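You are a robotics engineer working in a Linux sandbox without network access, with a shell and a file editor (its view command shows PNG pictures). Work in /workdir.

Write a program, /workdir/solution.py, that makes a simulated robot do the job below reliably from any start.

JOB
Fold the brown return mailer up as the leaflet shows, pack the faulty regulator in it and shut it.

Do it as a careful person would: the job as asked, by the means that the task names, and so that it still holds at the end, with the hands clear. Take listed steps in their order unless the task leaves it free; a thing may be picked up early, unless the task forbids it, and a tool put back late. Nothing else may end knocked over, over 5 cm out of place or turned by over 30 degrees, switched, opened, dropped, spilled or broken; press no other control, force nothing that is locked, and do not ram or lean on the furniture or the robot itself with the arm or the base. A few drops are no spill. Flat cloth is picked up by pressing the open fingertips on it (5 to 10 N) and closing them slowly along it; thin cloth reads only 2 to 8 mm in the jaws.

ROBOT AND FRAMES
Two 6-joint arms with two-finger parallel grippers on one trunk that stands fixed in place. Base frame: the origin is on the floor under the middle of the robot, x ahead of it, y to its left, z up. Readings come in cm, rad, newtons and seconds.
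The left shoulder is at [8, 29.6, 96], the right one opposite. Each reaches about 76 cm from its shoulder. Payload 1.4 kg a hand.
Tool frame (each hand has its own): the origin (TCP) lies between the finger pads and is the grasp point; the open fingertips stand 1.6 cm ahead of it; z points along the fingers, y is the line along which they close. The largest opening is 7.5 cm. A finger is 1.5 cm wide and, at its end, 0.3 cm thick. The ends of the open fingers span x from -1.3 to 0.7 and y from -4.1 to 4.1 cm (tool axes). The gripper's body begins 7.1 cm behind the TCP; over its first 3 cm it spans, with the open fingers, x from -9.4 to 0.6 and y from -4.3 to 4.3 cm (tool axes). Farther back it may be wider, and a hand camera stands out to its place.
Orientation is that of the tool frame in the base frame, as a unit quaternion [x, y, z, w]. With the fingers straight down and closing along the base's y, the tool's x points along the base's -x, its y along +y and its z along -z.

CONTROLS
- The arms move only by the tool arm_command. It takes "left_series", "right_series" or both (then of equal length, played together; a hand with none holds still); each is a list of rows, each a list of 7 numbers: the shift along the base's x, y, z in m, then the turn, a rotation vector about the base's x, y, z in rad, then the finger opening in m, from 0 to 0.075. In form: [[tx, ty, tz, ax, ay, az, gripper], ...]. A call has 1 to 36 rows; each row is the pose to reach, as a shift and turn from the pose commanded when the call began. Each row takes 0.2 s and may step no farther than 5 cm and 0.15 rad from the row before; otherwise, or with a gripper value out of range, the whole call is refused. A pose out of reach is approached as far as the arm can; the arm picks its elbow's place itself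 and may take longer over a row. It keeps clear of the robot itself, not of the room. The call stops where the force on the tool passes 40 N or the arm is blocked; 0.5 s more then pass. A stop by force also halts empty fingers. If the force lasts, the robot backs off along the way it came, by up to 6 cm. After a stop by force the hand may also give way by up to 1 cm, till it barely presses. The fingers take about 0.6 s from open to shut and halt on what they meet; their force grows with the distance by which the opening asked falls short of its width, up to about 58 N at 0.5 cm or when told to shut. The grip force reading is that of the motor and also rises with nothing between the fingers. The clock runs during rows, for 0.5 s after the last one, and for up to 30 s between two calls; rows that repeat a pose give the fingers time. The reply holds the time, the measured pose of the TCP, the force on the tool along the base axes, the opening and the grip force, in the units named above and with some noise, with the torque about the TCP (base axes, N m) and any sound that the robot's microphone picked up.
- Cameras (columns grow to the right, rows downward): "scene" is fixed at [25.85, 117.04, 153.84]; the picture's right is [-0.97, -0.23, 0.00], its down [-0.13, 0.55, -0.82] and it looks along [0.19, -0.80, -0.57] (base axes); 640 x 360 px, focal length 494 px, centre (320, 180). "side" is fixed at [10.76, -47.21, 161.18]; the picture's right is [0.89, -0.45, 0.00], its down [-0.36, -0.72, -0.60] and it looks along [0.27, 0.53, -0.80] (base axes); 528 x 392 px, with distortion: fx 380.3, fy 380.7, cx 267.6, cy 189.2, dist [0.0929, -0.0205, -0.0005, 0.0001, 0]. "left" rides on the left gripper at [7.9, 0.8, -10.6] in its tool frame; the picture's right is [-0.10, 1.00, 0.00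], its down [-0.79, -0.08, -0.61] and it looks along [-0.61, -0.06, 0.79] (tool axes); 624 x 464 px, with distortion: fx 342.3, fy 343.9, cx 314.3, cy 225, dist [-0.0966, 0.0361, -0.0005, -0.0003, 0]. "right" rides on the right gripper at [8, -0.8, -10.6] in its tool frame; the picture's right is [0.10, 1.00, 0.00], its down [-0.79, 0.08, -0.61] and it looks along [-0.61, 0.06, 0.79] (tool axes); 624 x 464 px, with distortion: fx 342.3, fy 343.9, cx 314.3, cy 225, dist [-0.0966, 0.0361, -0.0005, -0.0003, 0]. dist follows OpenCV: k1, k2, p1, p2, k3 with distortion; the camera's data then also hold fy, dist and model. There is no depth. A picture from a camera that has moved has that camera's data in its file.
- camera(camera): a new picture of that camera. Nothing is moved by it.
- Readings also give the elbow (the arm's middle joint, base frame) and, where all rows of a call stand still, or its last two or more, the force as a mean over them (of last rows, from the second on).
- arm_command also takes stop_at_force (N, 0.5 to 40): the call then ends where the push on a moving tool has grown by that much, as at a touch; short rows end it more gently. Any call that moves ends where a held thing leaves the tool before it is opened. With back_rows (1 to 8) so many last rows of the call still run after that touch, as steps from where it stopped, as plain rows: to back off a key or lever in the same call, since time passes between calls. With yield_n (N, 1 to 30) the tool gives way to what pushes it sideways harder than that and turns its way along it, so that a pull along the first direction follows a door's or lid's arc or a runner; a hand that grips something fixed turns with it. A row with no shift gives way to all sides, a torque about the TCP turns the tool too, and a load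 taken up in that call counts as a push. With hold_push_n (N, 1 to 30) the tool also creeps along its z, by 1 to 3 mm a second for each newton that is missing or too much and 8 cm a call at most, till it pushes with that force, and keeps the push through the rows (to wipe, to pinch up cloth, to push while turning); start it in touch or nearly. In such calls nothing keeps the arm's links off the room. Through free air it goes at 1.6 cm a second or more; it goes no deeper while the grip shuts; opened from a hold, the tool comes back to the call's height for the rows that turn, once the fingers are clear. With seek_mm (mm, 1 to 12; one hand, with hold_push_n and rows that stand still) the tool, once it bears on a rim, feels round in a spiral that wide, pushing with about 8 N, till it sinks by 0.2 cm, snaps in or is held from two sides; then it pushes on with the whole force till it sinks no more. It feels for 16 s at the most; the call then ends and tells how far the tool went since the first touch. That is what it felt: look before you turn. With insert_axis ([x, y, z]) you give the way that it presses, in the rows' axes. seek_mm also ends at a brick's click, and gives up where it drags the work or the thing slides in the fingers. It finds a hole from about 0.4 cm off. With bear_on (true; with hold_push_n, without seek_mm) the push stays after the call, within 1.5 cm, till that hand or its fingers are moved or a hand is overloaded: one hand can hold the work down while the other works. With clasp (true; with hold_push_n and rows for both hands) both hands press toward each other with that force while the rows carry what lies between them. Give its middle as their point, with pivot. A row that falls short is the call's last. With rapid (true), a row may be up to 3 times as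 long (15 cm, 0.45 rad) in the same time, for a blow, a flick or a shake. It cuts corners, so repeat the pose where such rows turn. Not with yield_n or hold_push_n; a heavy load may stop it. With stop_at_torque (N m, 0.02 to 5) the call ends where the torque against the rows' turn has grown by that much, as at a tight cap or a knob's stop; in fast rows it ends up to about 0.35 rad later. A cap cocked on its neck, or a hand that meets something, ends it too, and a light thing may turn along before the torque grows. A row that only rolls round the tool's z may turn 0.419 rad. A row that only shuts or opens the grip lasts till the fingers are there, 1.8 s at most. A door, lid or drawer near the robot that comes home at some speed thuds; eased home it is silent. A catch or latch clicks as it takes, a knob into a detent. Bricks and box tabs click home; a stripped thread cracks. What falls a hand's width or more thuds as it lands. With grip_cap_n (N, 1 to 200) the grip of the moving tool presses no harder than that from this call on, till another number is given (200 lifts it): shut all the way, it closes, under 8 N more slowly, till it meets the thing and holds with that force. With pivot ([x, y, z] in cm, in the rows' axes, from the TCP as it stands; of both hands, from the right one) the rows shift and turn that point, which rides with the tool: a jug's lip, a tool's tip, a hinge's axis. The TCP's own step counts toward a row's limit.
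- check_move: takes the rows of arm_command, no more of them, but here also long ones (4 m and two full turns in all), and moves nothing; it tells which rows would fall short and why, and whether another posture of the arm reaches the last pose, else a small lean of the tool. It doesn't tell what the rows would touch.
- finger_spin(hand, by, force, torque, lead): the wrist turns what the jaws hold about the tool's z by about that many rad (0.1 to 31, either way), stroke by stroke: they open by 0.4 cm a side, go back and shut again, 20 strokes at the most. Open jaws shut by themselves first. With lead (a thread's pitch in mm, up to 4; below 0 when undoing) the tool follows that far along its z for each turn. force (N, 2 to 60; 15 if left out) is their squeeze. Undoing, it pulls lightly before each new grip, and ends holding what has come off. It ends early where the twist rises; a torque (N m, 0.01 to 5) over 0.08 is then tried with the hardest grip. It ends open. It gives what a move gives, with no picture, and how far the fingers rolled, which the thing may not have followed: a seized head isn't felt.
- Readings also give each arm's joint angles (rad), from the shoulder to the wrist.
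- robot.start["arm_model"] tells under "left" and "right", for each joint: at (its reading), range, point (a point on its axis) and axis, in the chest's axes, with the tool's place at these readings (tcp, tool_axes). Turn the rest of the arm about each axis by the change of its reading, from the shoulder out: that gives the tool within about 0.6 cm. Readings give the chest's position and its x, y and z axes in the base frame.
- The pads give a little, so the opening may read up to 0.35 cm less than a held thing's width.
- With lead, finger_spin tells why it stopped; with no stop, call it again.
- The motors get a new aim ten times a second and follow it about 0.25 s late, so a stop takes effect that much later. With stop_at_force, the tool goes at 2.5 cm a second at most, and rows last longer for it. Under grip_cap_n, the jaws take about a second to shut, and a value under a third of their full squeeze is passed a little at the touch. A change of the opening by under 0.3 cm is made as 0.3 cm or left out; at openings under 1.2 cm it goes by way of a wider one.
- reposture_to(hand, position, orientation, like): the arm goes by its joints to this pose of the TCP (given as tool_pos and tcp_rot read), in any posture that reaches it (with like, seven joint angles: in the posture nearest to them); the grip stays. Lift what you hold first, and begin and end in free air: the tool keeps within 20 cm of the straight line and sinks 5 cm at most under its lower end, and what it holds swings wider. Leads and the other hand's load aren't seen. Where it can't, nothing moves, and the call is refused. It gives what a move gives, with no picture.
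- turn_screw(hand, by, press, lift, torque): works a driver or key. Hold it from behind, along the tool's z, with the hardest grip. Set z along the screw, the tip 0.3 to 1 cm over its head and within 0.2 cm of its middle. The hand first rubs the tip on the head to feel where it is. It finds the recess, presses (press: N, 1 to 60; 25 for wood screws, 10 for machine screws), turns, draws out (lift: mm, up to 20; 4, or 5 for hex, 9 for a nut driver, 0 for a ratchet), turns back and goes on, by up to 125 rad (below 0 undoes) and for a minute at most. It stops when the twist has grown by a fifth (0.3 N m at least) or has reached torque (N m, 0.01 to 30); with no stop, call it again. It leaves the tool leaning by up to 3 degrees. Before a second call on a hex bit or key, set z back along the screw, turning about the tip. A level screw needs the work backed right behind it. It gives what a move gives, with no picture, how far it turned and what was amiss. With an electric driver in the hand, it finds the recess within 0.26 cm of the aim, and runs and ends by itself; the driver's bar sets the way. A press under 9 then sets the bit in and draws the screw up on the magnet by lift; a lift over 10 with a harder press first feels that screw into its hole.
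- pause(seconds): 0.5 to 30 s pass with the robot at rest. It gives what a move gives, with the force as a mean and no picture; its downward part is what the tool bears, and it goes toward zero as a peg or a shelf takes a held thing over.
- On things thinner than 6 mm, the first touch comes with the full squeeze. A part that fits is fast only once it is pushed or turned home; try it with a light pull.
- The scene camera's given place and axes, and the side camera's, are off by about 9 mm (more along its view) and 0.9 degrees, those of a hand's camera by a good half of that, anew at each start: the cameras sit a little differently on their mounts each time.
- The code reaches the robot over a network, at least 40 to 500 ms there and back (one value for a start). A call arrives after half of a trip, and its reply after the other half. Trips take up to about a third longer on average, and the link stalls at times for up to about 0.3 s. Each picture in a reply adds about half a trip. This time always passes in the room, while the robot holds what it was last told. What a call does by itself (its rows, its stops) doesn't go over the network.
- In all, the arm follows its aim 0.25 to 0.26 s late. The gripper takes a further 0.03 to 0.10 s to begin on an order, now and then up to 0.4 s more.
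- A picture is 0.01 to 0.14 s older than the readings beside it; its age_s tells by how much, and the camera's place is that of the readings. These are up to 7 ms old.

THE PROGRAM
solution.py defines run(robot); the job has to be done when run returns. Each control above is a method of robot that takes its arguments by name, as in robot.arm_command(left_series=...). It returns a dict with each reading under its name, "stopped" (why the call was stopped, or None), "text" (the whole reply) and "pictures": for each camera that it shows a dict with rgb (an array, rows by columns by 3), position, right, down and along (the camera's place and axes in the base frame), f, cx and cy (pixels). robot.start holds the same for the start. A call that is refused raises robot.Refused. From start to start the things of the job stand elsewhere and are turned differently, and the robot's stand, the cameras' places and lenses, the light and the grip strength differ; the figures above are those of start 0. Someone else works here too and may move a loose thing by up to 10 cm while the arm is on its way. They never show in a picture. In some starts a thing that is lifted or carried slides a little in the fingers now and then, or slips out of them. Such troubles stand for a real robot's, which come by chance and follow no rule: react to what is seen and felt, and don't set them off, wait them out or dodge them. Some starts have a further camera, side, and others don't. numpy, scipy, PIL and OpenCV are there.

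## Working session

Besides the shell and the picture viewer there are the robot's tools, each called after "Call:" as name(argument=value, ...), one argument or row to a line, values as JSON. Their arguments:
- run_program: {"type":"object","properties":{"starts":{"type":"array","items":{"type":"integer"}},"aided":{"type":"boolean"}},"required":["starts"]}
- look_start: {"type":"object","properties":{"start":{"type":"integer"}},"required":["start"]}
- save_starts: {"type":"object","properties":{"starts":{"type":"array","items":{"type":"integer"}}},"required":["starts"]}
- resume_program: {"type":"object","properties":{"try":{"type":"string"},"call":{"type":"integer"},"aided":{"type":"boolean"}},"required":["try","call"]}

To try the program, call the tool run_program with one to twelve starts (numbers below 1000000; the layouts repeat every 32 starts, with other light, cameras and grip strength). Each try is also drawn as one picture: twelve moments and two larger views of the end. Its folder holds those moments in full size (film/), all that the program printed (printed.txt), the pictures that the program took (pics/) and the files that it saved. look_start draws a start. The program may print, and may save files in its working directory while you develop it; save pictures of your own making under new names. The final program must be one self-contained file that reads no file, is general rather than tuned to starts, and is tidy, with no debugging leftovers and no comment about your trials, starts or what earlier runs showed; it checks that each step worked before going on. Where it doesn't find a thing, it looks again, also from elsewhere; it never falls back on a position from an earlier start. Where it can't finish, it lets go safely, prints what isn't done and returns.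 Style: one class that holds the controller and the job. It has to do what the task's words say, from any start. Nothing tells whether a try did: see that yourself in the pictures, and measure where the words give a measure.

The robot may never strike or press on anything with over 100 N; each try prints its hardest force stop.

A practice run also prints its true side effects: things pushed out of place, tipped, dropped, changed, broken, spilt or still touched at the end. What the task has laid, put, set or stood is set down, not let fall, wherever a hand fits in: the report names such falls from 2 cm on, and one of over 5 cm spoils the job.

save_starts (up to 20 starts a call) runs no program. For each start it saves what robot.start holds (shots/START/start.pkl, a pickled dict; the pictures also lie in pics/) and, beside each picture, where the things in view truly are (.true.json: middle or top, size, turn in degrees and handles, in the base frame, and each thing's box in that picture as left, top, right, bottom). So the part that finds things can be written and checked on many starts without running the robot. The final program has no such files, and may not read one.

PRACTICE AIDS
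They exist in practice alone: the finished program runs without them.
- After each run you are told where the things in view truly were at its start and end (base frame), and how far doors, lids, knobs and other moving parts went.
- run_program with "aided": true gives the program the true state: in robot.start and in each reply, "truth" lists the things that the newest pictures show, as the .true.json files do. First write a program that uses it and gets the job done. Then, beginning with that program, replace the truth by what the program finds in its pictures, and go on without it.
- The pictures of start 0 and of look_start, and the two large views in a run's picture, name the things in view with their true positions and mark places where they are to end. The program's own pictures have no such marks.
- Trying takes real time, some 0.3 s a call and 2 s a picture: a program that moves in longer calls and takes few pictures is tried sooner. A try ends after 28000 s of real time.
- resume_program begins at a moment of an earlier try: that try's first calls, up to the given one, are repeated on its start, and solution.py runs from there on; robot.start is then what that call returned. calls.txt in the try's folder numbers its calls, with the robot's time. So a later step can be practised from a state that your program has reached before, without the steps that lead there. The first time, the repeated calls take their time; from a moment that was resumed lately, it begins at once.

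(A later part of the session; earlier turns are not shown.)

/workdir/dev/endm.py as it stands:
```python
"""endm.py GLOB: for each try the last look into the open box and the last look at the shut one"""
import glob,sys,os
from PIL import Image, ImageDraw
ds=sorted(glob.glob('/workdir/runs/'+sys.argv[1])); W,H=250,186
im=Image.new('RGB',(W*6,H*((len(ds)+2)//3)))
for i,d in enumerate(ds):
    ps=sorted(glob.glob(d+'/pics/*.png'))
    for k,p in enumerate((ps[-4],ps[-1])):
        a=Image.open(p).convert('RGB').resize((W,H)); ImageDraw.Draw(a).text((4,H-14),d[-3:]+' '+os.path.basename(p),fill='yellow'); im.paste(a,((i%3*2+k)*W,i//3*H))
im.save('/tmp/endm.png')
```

View /tmp/endm.png

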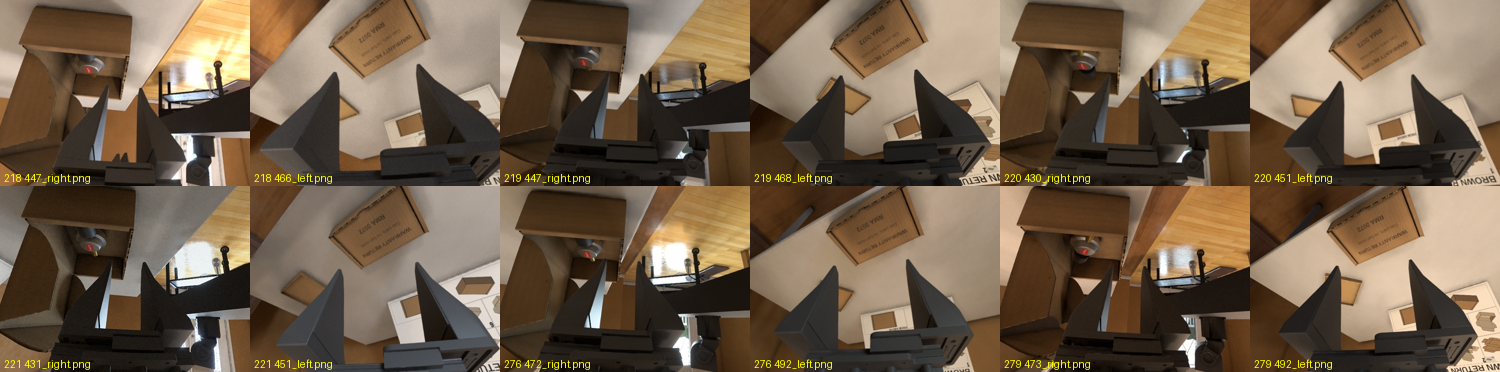

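Call:
run_program(
  starts=[222,223,225,226,227,271],
)

```text
start 222: the program ran to its end; ended at 1182 s after 416 calls; force stops 0; side effects: none; picture: runs/180_start222/film.png
truly, at the start (base frame, cm): brown return mailer middle [49.3, 27.9, 74.1], turned -58.0 degrees; faulty regulator middle [56.7, -11.7, 76.0], turned -88.0 degrees; brown return mailer inside top [49.6, 28.1, 74.3], turned -58.0 degrees; brown return mailer left front ear middle [36.3, 33.3, 74.1], turned to -0.0 degrees (shut 90.0, open 0.0); brown return mailer front wall middle [42.2, 23.5, 74.1], turned to 0.0 degrees (shut 90.0, open 0.0); brown return mailer left outer wall middle [42.9, 38.1, 74.1], turned to -0.0 degrees (shut 90.0, open 0.0); brown return mailer left wall top middle [41.4, 40.6, 74.1], turned to 0.0 degrees (shut 90.0, open 0.0); brown return mailer left inner wall middle [39.8, 43.1, 74.1], turned to 0.0 degrees (shut 90.0, open 0.0); brown return mailer right front ear middle [48.4, 13.8, 74.1], turned to -0.0 degrees (shut 90.0, open 0.0); brown return mailer left back ear middle [50.2, 41.9, 74.1], turned to 0.0 degrees (shut 90.0, open 0.0); brown return mailer right outer wall middle [55.6, 17.7, 74.1], turned to -0.0 degrees (shut 90.0, open 0.0); brown return mailer back wall middle [56.3, 32.3, 74.1], turned to -0.0 degrees (shut 90.0, open 0.0); brown return mailer right wall top middle [57.2, 15.1, 74.1], turned to 0.0 degrees (shut 90.0, open 0.0); brown return mailer right inner wall middle [58.7, 12.7, 74.1], turned to 0.0 degrees (shut 90.0, open 0.0); brown return mailer right back ear middle [62.2, 22.5, 74.1], turned to 0.0 degrees (shut 90.0, open 0.0); brown return mailer left lid wing middle [58.0, 45.2, 74.1],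 turned to 0.0 degrees (shut 90.0, open 0.0)
truly, at the end (base frame, cm): brown return mailer middle [40.1, 11.3, 74.1], turned -88.0 degrees; faulty regulator middle [41.4, 11.1, 75.9], turned -88.0 degrees; brown return mailer inside top [40.5, 11.3, 74.3], turned -88.0 degrees; brown return mailer left wall top middle [39.9, 20.3, 79.4], turned to 92.2 degrees (shut 90.0, open 0.0); brown return mailer left front ear middle [36.7, 20.2, 76.7], turned to 89.5 degrees (shut 90.0, open 0.0); brown return mailer left outer wall middle [39.9, 20.7, 76.8], turned to 89.5 degrees (shut 90.0, open 0.0); brown return mailer left inner wall middle [39.9, 19.9, 76.8], turned to 87.0 degrees (shut 90.0, open 0.0); brown return mailer left lid wing middle [39.9, 19.4, 77.3], turned to 93.2 degrees (shut 90.0, open 0.0); brown return mailer left back ear middle [43.0, 20.4, 76.6], turned to 89.5 degrees (shut 90.0, open 0.0); brown return mailer lid middle [40.1, 11.3, 79.2], turned to 91.1 degrees (shut 90.0, open 0.0); brown return mailer front wall middle [34.4, 11.2, 76.8], turned to 89.1 degrees (shut 90.0, open 0.0); brown return mailer tuck flap middle [34.7, 11.2, 76.7], turned to 88.4 degrees (shut 90.0, open 0.0); brown return mailer back wall middle [45.7, 11.5, 76.8], turned to 91.3 degrees (shut 90.0, open 0.0)
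truly, parts that move: brown return mailer left front ear turns from 90 (shut) to 0 (open) degrees: -0 at the start, -0 to 167.5 on the way, 89.5 at the end; brown return mailer front wall turns from 90 (shut) to 0 (open) degrees: 0 at the start, 0 to 98 on the way, 89.1 at the end; brown return mailer left outer wall turns from 90 (shut) to 0 (open) degrees: -0 at the start, -0.3 to 90.5 on the way, 89.5 at the end; brown return mailer left wall top turns from 90 (shut) to 0 (open) degrees: 0 at the start, 0 to 99.1 on the way, 92.2 at the end; brown return mailer left inner wall turns from 90 (shut) to 0 (open) degrees: 0 at the start, 0 to 105.6 on the way, 87 at the end; brown return mailer right front ear turns from 90 (shut) to 0 (open) degrees: -0 at the start, -0 to 154.1 on the way, 89.5 at the end; brown return mailer left back ear turns from 90 (shut) to 0 (open) degrees: 0 at the start, -47.1 to 144.5 on the way, 89.5 at the end; brown return mailer right outer wall turns from 90 (shut) to 0 (open) degrees: -0 at the start, -0 to 90.5 on the way, 89.5 at the end
The regulator is packed and the mailer is shut.

start 223: the program ran to its end; ended at 1179 s after 445 calls; force stops 1, the hardest at 40 N; side effects: none; picture: runs/180_start223/film.png
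truly, at the start (base frame, cm): brown return mailer middle [46.9, 12.7, 74.1], turned -75.0 degrees; faulty regulator middle [40.1, -25.2, 76.0], turned 173.0 degrees; brown return mailer inside top [47.3, 12.8, 74.3], turned -75.0 degrees; brown return mailer right front ear middle [42.1, -0.5, 74.1], turned to -0.0 degrees (shut 90.0, open 0.0); regulator tray middle [40.5, -25.3, 74.7], turned 173.0 degrees; brown return mailer right inner wall middle [51.7, -4.5, 74.1], turned to 0.0 degrees (shut 90.0, open 0.0); brown return mailer right wall top middle [50.9, -1.7, 74.1], turned to 0.0 degrees (shut 90.0, open 0.0); brown return mailer right outer wall middle [50.1, 1.2, 74.1], turned to -0.0 degrees (shut 90.0, open 0.0); brown return mailer front wall middle [39.0, 10.5, 74.1], turned to 0.0 degrees (shut 90.0, open 0.0); brown return mailer left inner wall middle [42.2, 30.0, 74.1], turned to 0.0 degrees (shut 90.0, open 0.0); brown return mailer right back ear middle [57.9, 3.9, 74.1], turned to 0.0 degrees (shut 90.0, open 0.0); brown return mailer left wall top middle [42.9, 27.2, 74.1], turned to 0.0 degrees (shut 90.0, open 0.0); brown return mailer left front ear middle [36.0, 21.6, 74.1], turned to -0.0 degrees (shut 90.0, open 0.0); brown return mailer left outer wall middle [43.7, 24.3, 74.1], turned to -0.0 degrees (shut 90.0, open 0.0); brown return mailer back wall middle [55.0, 14.9, 74.1], turned to -0.0 degrees (shut 90.0, open 0.0); brown return mailer left back ear middle [51.8, 26.0, 74.1], turned to 0.0 degrees (shut 90.0, open 0.0)
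truly, at the end (base frame, cm): brown return mailer middle [39.5, 11.5, 74.1], turned -88.0 degrees; faulty regulator middle [40.7, 11.2, 75.9], turned -87.0 degrees; brown return mailer inside top [39.9, 11.5, 74.3], turned -88.0 degrees; regulator tray middle [40.5, -25.3, 74.7], turned 173.0 degrees; brown return mailer left wall top middle [39.2, 20.5, 79.4], turned to 92.0 degrees (shut 90.0, open 0.0); brown return mailer left front ear middle [36.0, 20.4, 76.7], turned to 89.5 degrees (shut 90.0, open 0.0); brown return mailer left outer wall middle [39.2, 20.9, 76.8], turned to 89.5 degrees (shut 90.0, open 0.0); brown return mailer left inner wall middle [39.2, 20.2, 76.8], turned to 87.2 degrees (shut 90.0, open 0.0); brown return mailer left lid wing middle [39.2, 19.8, 77.3], turned to 88.8 degrees (shut 90.0, open 0.0); brown return mailer left back ear middle [42.3, 20.6, 76.6], turned to 89.5 degrees (shut 90.0, open 0.0); brown return mailer lid middle [39.5, 11.5, 79.2], turned to 91.1 degrees (shut 90.0, open 0.0); brown return mailer front wall middle [33.8, 11.3, 76.8], turned to 89.1 degrees (shut 90.0, open 0.0); brown return mailer tuck flap middle [34.1, 11.3, 76.7], turned to 88.5 degrees (shut 90.0, open 0.0); brown return mailer back wall middle [45.1, 11.7, 76.8], turned to 91.3 degrees (shut 90.0, open 0.0)
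truly, parts that move: brown return mailer right front ear turns from 90 (shut) to 0 (open) degrees: -0 at the start, -0 to 151.1 on the way, 89.5 at the end; brown return mailer right inner wall turns from 90 (shut) to 0 (open) degrees: 0 at the start, 0 to 111.6 on the way, 86.5 at the end; brown return mailer right wall top turns from 90 (shut) to 0 (open) degrees: 0 at the start, 0 to 98.2 on the way, 92.8 at the end; brown return mailer right outer wall turns from 90 (shut) to 0 (open) degrees: -0 at the start, -0 to 90.5 on the way, 89.5 at the end; brown return mailer front wall turns from 90 (shut) to 0 (open) degrees: 0 at the start, 0 to 100 on the way, 89.1 at the end; brown return mailer left inner wall turns from 90 (shut) to 0 (open) degrees: 0 at the start, 0 to 110.8 on the way, 87.2 at the end; brown return mailer right back ear turns from 90 (shut) to 0 (open) degrees: 0 at the start, -61.9 to 159.4 on the way, 89.5 at the end; brown return mailer left wall top turns from 90 (shut) to 0 (open) degrees: 0 at the start, 0 to 98.1 on the way, 92 at the end
Trouble while rolling in a side wall: stopped in row 4 (left hand): the force on the tool passed its limit at 40 N (the readings are from after the stop); the commanded pose is now the measured one
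The regulator is packed and the mailer is shut.

start 225: the program ran to its end; ended at 1076 s after 412 calls; force stops 0; side effects: none; picture: runs/180_start225/film.png
truly, at the start (base frame, cm): brown return mailer middle [46.9, 2.6, 74.1], turned -99.0 degrees; faulty regulator middle [52.4, -25.3, 76.0], turned 57.0 degrees; brown return mailer inside top [47.3, 2.6, 74.3], turned -99.0 degrees; brown return mailer front wall middle [38.7, 3.9, 74.1], turned to 0.0 degrees (shut 90.0, open 0.0); brown return mailer left front ear middle [40.6, 15.2, 74.1], turned to -0.0 degrees (shut 90.0, open 0.0); brown return mailer left outer wall middle [48.8, 14.5, 74.1], turned to -0.0 degrees (shut 90.0, open 0.0); brown return mailer right front ear middle [37.0, -7.4, 74.1], turned to -0.0 degrees (shut 90.0, open 0.0); brown return mailer left wall top middle [49.3, 17.4, 74.1], turned to 0.0 degrees (shut 90.0, open 0.0); brown return mailer left inner wall middle [49.7, 20.3, 74.1], turned to 0.0 degrees (shut 90.0, open 0.0); brown return mailer right outer wall middle [45.0, -9.2, 74.1], turned to -0.0 degrees (shut 90.0, open 0.0); brown return mailer left back ear middle [56.8, 12.7, 74.1], turned to 0.0 degrees (shut 90.0, open 0.0); brown return mailer back wall middle [55.1, 1.3, 74.1], turned to -0.0 degrees (shut 90.0, open 0.0); brown return mailer right wall top middle [44.6, -12.2, 74.1], turned to 0.0 degrees (shut 90.0, open 0.0); brown return mailer right inner wall middle [44.1, -15.1, 74.1], turned to 0.0 degrees (shut 90.0, open 0.0); brown return mailer right back ear middle [53.2, -10.0, 74.1], turned to 0.0 degrees (shut 90.0, open 0.0); brown return mailer lid middle [63.2, 0.0, 74.1], turned to -0.0 degrees (shut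 90.0, open 0.0)
truly, at the end (base frame, cm): brown return mailer middle [40.9, 11.3, 74.1], turned -89.0 degrees; faulty regulator middle [41.5, 11.5, 75.9], turned 90.0 degrees; brown return mailer inside top [41.3, 11.3, 74.3], turned -89.0 degrees; brown return mailer left wall top middle [40.8, 20.4, 79.4], turned to 92.3 degrees (shut 90.0, open 0.0); brown return mailer left front ear middle [37.6, 20.3, 76.7], turned to 89.5 degrees (shut 90.0, open 0.0); brown return mailer left outer wall middle [40.8, 20.7, 76.8], turned to 89.5 degrees (shut 90.0, open 0.0); brown return mailer left inner wall middle [40.8, 20.0, 76.8], turned to 86.9 degrees (shut 90.0, open 0.0); brown return mailer left lid wing middle [40.8, 19.5, 77.3], turned to 91.4 degrees (shut 90.0, open 0.0); regulator tray middle [52.2, -25.6, 74.7], turned 57.0 degrees; brown return mailer left back ear middle [43.9, 20.4, 76.6], turned to 89.5 degrees (shut 90.0, open 0.0); brown return mailer front wall middle [35.2, 11.2, 76.8], turned to 89.1 degrees (shut 90.0, open 0.0); brown return mailer lid middle [41.0, 11.3, 79.2], turned to 91.1 degrees (shut 90.0, open 0.0); brown return mailer tuck flap middle [35.5, 11.2, 76.7], turned to 88.4 degrees (shut 90.0, open 0.0); brown return mailer back wall middle [46.5, 11.4, 76.8], turned to 91.3 degrees (shut 90.0, open 0.0)
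truly, parts that move: brown return mailer front wall turns from 90 (shut) to 0 (open) degrees: 0 at the start, 0 to 101.5 on the way, 89.1 at the end; brown return mailer left front ear turns from 90 (shut) to 0 (open) degrees: -0 at the start, -0 to 160.7 on the way, 89.5 at the end; brown return mailer left outer wall turns from 90 (shut) to 0 (open) degrees: -0 at the start, -0.1 to 90.5 on the way, 89.5 at the end; brown return mailer right front ear turns from 90 (shut) to 0 (open) degrees: -0 at the start, -0 to 155.3 on the way, 89.5 at the end; brown return mailer left wall top turns from 90 (shut) to 0 (open) degrees: 0 at the start, 0 to 99 on the way, 92.3 at the end; brown return mailer left inner wall turns from 90 (shut) to 0 (open) degrees: 0 at the start, 0 to 107.6 on the way, 86.9 at the end; brown return mailer right outer wall turns from 90 (shut) to 0 (open) degrees: -0 at the start, -0.1 to 90.5 on the way, 89.5 at the end; brown return mailer left back ear turns from 90 (shut) to 0 (open) degrees: 0 at the start, -47.8 to 147.6 on the way, 89.5 at the end
The regulator is packed and the mailer is shut.

start 226: the program ran to its end; ended at 1108 s after 412 calls; force stops 0; side effects: none; picture: runs/180_start226/film.png
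truly, at the start (base frame, cm): brown return mailer middle [40.7, 15.7, 74.1], turned -67.0 degrees; faulty regulator middle [46.0, -15.9, 76.0], turned 87.0 degrees; brown return mailer inside top [41.1, 15.8, 74.3], turned -67.0 degrees; brown return mailer left front ear middle [28.7, 22.9, 74.1], turned to -0.0 degrees (shut 90.0, open 0.0); brown return mailer left outer wall middle [36.0, 26.7, 74.1], turned to -0.0 degrees (shut 90.0, open 0.0); brown return mailer front wall middle [33.1, 12.4, 74.1], turned to 0.0 degrees (shut 90.0, open 0.0); brown return mailer left wall top middle [34.8, 29.4, 74.1], turned to 0.0 degrees (shut 90.0, open 0.0); brown return mailer left inner wall middle [33.6, 32.1, 74.1], turned to 0.0 degrees (shut 90.0, open 0.0); brown return mailer left back ear middle [43.7, 29.4, 74.1], turned to 0.0 degrees (shut 90.0, open 0.0); brown return mailer back wall middle [48.4, 18.9, 74.1], turned to -0.0 degrees (shut 90.0, open 0.0); brown return mailer right front ear middle [37.8, 1.9, 74.1], turned to -0.0 degrees (shut 90.0, open 0.0); brown return mailer right outer wall middle [45.5, 4.6, 74.1], turned to -0.0 degrees (shut 90.0, open 0.0); brown return mailer left lid wing middle [51.9, 31.5, 74.1], turned to 0.0 degrees (shut 90.0, open 0.0); brown return mailer right wall top middle [46.7, 1.9, 74.1], turned to 0.0 degrees (shut 90.0, open 0.0); brown return mailer lid middle [55.8, 22.2, 74.1], turned to -0.0 degrees (shut 90.0, open 0.0); brown return mailer right back ear middle [52.8, 8.4, 74.1], turned to 0.0 degrees (shut 90.0, open 0.0)
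truly, at the end (base frame, cm): brown return mailer middle [39.5, 12.4, 74.1], turned -86.0 degrees; faulty regulator middle [40.1, 12.6, 75.9], turned 96.0 degrees; brown return mailer inside top [39.9, 12.5, 74.3], turned -86.0 degrees; brown return mailer left wall top middle [38.8, 21.4, 79.4], turned to 92.1 degrees (shut 90.0, open 0.0); brown return mailer left front ear middle [35.6, 21.2, 76.7], turned to 89.5 degrees (shut 90.0, open 0.0); brown return mailer left outer wall middle [38.8, 21.8, 76.8], turned to 89.5 degrees (shut 90.0, open 0.0); brown return mailer left inner wall middle [38.8, 21.0, 76.8], turned to 87.1 degrees (shut 90.0, open 0.0); brown return mailer left lid wing middle [38.9, 20.5, 77.3], turned to 92.9 degrees (shut 90.0, open 0.0); brown return mailer left back ear middle [41.9, 21.7, 76.6], turned to 89.5 degrees (shut 90.0, open 0.0); regulator tray middle [46.0, -16.3, 74.7], turned 87.0 degrees; brown return mailer lid middle [39.5, 12.4, 79.2], turned to 91.0 degrees (shut 90.0, open 0.0); brown return mailer front wall middle [33.8, 12.0, 76.8], turned to 89.1 degrees (shut 90.0, open 0.0); brown return mailer tuck flap middle [34.1, 12.0, 76.7], turned to 88.5 degrees (shut 90.0, open 0.0); brown return mailer back wall middle [45.0, 12.8, 76.8], turned to 91.4 degrees (shut 90.0, open 0.0)
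truly, parts that move: brown return mailer left front ear turns from 90 (shut) to 0 (open) degrees: -0 at the start, -0 to 166.9 on the way, 89.5 at the end; brown return mailer left outer wall turns from 90 (shut) to 0 (open) degrees: -0 at the start, -0 to 90.5 on the way, 89.5 at the end; brown return mailer front wall turns from 90 (shut) to 0 (open) degrees: 0 at the start, 0 to 94.8 on the way, 89.1 at the end; brown return mailer left wall top turns from 90 (shut) to 0 (open) degrees: 0 at the start, 0 to 98.4 on the way, 92.1 at the end; brown return mailer left inner wall turns from 90 (shut) to 0 (open) degrees: 0 at the start, 0 to 111.2 on the way, 87.1 at the end; brown return mailer left back ear turns from 90 (shut) to 0 (open) degrees: 0 at the start, -56.7 to 148 on the way, 89.5 at the end; brown return mailer back wall turns from 90 (shut) to 0 (open) degrees: -0 at the start, -0.1 to 154 on the way, 91.4 at the end; brown return mailer right front ear turns from 90 (shut) to 0 (open) degrees: -0 at the start, -0 to 153.4 on the way, 89.5 at the end
The regulator is packed and the mailer is shut.

start 227: the program ran to its end; ended at 1181 s after 405 calls; force stops 0; side effects: none; picture: runs/180_start227/film.png
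truly, at the start (base frame, cm): brown return mailer middle [47.6, 12.7, 74.1], turned -100.0 degrees; faulty regulator middle [58.3, -19.7, 76.0], turned 89.0 degrees; brown return mailer inside top [48.0, 12.6, 74.3], turned -100.0 degrees; brown return mailer left front ear middle [41.6, 25.4, 74.1], turned to -0.0 degrees (shut 90.0, open 0.0); brown return mailer front wall middle [39.5, 14.1, 74.1], turned to 0.0 degrees (shut 90.0, open 0.0); brown return mailer left outer wall middle [49.7, 24.5, 74.1], turned to -0.0 degrees (shut 90.0, open 0.0); brown return mailer left wall top middle [50.2, 27.4, 74.1], turned to 0.0 degrees (shut 90.0, open 0.0); brown return mailer right front ear middle [37.6, 2.8, 74.1], turned to -0.0 degrees (shut 90.0, open 0.0); brown return mailer left inner wall middle [50.7, 30.3, 74.1], turned to 0.0 degrees (shut 90.0, open 0.0); brown return mailer right outer wall middle [45.6, 0.8, 74.1], turned to -0.0 degrees (shut 90.0, open 0.0); brown return mailer left back ear middle [57.7, 22.6, 74.1], turned to 0.0 degrees (shut 90.0, open 0.0); brown return mailer back wall middle [55.8, 11.2, 74.1], turned to -0.0 degrees (shut 90.0, open 0.0); brown return mailer right wall top middle [45.1, -2.1, 74.1], turned to 0.0 degrees (shut 90.0, open 0.0); brown return mailer right inner wall middle [44.6, -5.0, 74.1], turned to 0.0 degrees (shut 90.0, open 0.0); brown return mailer right back ear middle [53.7, 0.0, 74.1], turned to 0.0 degrees (shut 90.0, open 0.0); brown return mailer left lid wing middle [65.7, 19.8, 74.1], turned to 0.0 degrees (shut 90.0, open 0.0)
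truly, at the end (base frame, cm): brown return mailer middle [41.9, 10.5, 74.1], turned -90.0 degrees; faulty regulator middle [42.6, 10.5, 75.9], turned 90.0 degrees; brown return mailer left wall top middle [41.9, 19.5, 79.4], turned to 92.9 degrees (shut 90.0, open 0.0); brown return mailer left front ear middle [38.7, 19.5, 76.7], turned to 89.5 degrees (shut 90.0, open 0.0); brown return mailer left outer wall middle [41.9, 19.8, 76.8], turned to 89.5 degrees (shut 90.0, open 0.0); brown return mailer left inner wall middle [41.9, 19.1, 76.8], turned to 86.3 degrees (shut 90.0, open 0.0); brown return mailer left lid wing middle [41.9, 18.6, 77.3], turned to 93.2 degrees (shut 90.0, open 0.0); brown return mailer left back ear middle [45.1, 19.5, 76.6], turned to 89.5 degrees (shut 90.0, open 0.0); brown return mailer front wall middle [36.2, 10.5, 76.8], turned to 89.1 degrees (shut 90.0, open 0.0); brown return mailer tuck flap middle [36.5, 10.5, 76.7], turned to 88.5 degrees (shut 90.0, open 0.0); brown return mailer lid middle [41.9, 10.5, 79.2], turned to 91.0 degrees (shut 90.0, open 0.0); regulator tray middle [58.3, -20.1, 74.7], turned 89.0 degrees; brown return mailer back wall middle [47.5, 10.5, 76.8], turned to 91.4 degrees (shut 90.0, open 0.0)
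truly, parts that move: brown return mailer left front ear turns from 90 (shut) to 0 (open) degrees: -0 at the start, -0 to 156 on the way, 89.5 at the end; brown return mailer front wall turns from 90 (shut) to 0 (open) degrees: 0 at the start, 0 to 100.4 on the way, 89.1 at the end; brown return mailer left outer wall turns from 90 (shut) to 0 (open) degrees: -0 at the start, -0.1 to 90.4 on the way, 89.5 at the end; brown return mailer left wall top turns from 90 (shut) to 0 (open) degrees: 0 at the start, 0 to 99.2 on the way, 92.9 at the end; brown return mailer right front ear turns from 90 (shut) to 0 (open) degrees: -0 at the start, -0 to 158.5 on the way, 89.5 at the end; brown return mailer left inner wall turns from 90 (shut) to 0 (open) degrees: 0 at the start, 0 to 100.2 on the way, 86.3 at the end; brown return mailer right outer wall turns from 90 (shut) to 0 (open) degrees: -0 at the start, -0 to 90.5 on the way, 89.5 at the end; brown return mailer left back ear turns from 90 (shut) to 0 (open) degrees: 0 at the start, -41.2 to 146.2 on the way, 89.5 at the end
The regulator is packed and the mailer is shut.

start 271: the program ran to its end; ended at 1181 s after 457 calls; force stops 0; side effects: none; picture: runs/180_start271/film.png
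truly, at the start (base frame, cm): brown return mailer middle [49.6, 32.7, 74.1], turned 50.0 degrees; faulty regulator middle [50.5, -6.0, 76.0], turned 151.0 degrees; brown return mailer inside top [49.3, 32.9, 74.3], turned 50.0 degrees; brown return mailer left lid wing middle [30.4, 35.6, 74.1], turned to 0.0 degrees (shut 90.0, open 0.0); brown return mailer lid middle [37.0, 43.3, 74.1], turned to -0.0 degrees (shut 90.0, open 0.0); brown return mailer tuck flap middle [31.1, 48.3, 74.1], turned to -0.0 degrees (shut 90.0, open 0.0); brown return mailer left back ear middle [35.9, 29.2, 74.1], turned to 0.0 degrees (shut 90.0, open 0.0); brown return mailer back wall middle [43.2, 38.1, 74.1], turned to -0.0 degrees (shut 90.0, open 0.0); brown return mailer right lid wing middle [43.4, 51.1, 74.1], turned to 0.0 degrees (shut 90.0, open 0.0); brown return mailer left outer wall middle [41.8, 23.5, 74.1], turned to -0.0 degrees (shut 90.0, open 0.0); brown return mailer left wall top middle [39.9, 21.2, 74.1], turned to 0.0 degrees (shut 90.0, open 0.0); brown return mailer right back ear middle [50.7, 46.7, 74.1], turned to 0.0 degrees (shut 90.0, open 0.0); brown return mailer left inner wall middle [38.0, 19.0, 74.1], turned to 0.0 degrees (shut 90.0, open 0.0); brown return mailer right outer wall middle [57.3, 41.9, 74.1], turned to -0.0 degrees (shut 90.0, open 0.0); brown return mailer left front ear middle [48.4, 18.7, 74.1], turned to -0.0 degrees (shut 90.0, open 0.0); brown return mailer front wall middle [55.9, 27.4, 74.1], turned to 0.0 degrees (shut 90.0, open 0.0)
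truly, at the end (base frame, cm): brown return mailer middle [40.1, 16.2, 74.1], turned -87.0 degrees; faulty regulator middle [40.3, 15.7, 75.9], turned -97.0 degrees; brown return mailer inside top [40.5, 16.3, 74.3], turned -87.0 degrees; brown return mailer left wall top middle [39.7, 25.3, 79.4], turned to 92.4 degrees (shut 90.0, open 0.0); brown return mailer left front ear middle [36.5, 25.1, 76.7], turned to 89.5 degrees (shut 90.0, open 0.0); brown return mailer left outer wall middle [39.7, 25.6, 76.8], turned to 89.5 degrees (shut 90.0, open 0.0); brown return mailer left inner wall middle [39.7, 24.9, 76.8], turned to 86.8 degrees (shut 90.0, open 0.0); brown return mailer left lid wing middle [39.7, 24.3, 77.3], turned to 92.5 degrees (shut 90.0, open 0.0); brown return mailer left back ear middle [42.8, 25.4, 76.6], turned to 89.5 degrees (shut 90.0, open 0.0); brown return mailer lid middle [40.2, 16.2, 79.2], turned to 91.0 degrees (shut 90.0, open 0.0); brown return mailer front wall middle [34.4, 16.0, 76.8], turned to 89.1 degrees (shut 90.0, open 0.0); brown return mailer tuck flap middle [34.7, 16.0, 76.7], turned to 88.5 degrees (shut 90.0, open 0.0); brown return mailer back wall middle [45.7, 16.5, 76.8], turned to 91.4 degrees (shut 90.0, open 0.0); brown return mailer right wall top middle [40.6, 7.2, 79.5], turned to 90.4 degrees (shut 90.0, open 0.0)
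truly, parts that move: brown return mailer left lid wing turns from 90 (shut) to 0 (open) degrees: 0 at the start, 0 to 155.3 on the way, 92.5 at the end; brown return mailer lid turns from 90 (shut) to 0 (open) degrees: -0 at the start, -7.8 to 91 on the way, 91 at the end; brown return mailer tuck flap turns from 90 (shut) to 0 (open) degrees: -0 at the start, -0 to 125.7 on the way, 88.5 at the end; brown return mailer left back ear turns from 90 (shut) to 0 (open) degrees: 0 at the start, -45.9 to 150.1 on the way, 89.5 at the end; brown return mailer back wall turns from 90 (shut) to 0 (open) degrees: -0 at the start, -0.2 to 151 on the way, 91.4 at the end; brown return mailer right lid wing turns from 90 (shut) to 0 (open) degrees: 0 at the start, 0 to 154.3 on the way, 91.9 at the end; brown return mailer left outer wall turns from 90 (shut) to 0 (open) degrees: -0 at the start, -0.2 to 90.5 on the way, 89.5 at the end; brown return mailer left wall top turns from 90 (shut) to 0 (open) degrees: 0 at the start, -0.2 to 99.2 on the way, 92.4 at the end
The regulator is packed and the mailer is shut.
```

```bash
cd /workdir; python3 dev/endm.py '180_*'; cmp solution.py dev/final_179.py && echo same; cmp solution.py runs/180_start271/solution.py && echo "same as tried"; grep -n "DEV\|truth\|open(\|pickle\|^class \|^def run\|^import\|^from" solution.py | cut -c1-120; grep -n "print(" solution.py | cut -c1-130; grep -n -i "start [0-9]\|trial\|earlier run" solution.py; sed -n 1,14p solution.py | cut -c1-150
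```

```text
same
same as tried
6:import re
7:from collections import namedtuple
9:import cv2
10:import numpy as np
11:from scipy.sparse.csgraph import dijkstra
12:from scipy.spatial.transform import Rotation
252:class Hitch(Exception):
328:class Packer:
1799:def run(robot):
380:            print('The regulator is packed and the mailer is shut.')
382:            print(f'Not done: {task}, and all that comes after it.')
404:                print(f'Trouble while {task}: {hitch}')
420:                    print(f'Trouble while withdrawing the {hand} hand: {hitch}')
"""Fold the return mailer, pack the faulty regulator in it and shut it. Lengths are in cm, forces in N.

A model of the blank's hinged panels is fitted to the edges in the hand cameras' pictures, together with what the arms misread.
Every move is planned in that model, and every fold is measured in it before the next one begins.
"""
import re
from collections import namedtuple

import cv2
import numpy as np
from scipy.sparse.csgraph import dijkstra
from scipy.spatial.transform import Rotation

HANDS = ('left', 'right')
```

View /tmp/endm.png

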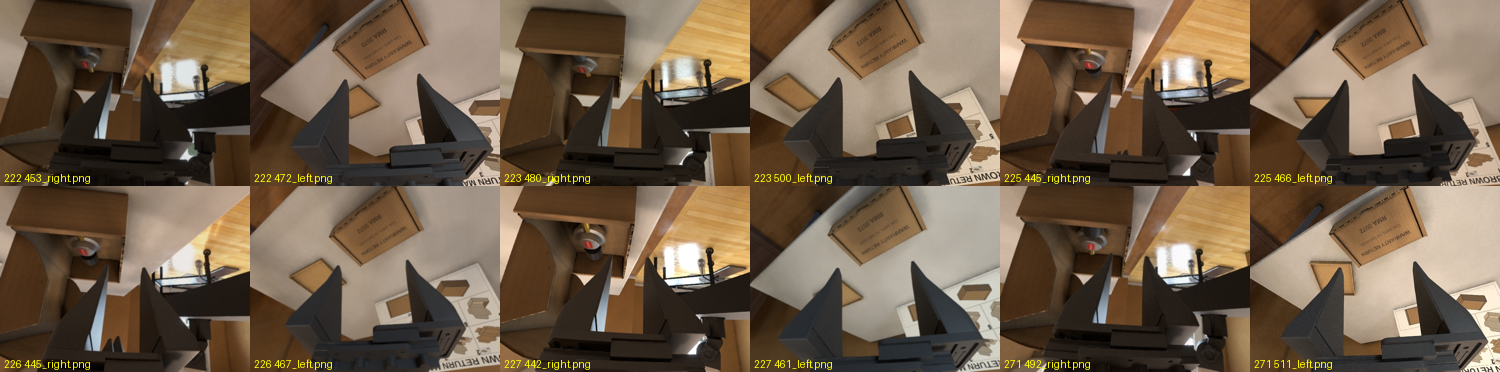

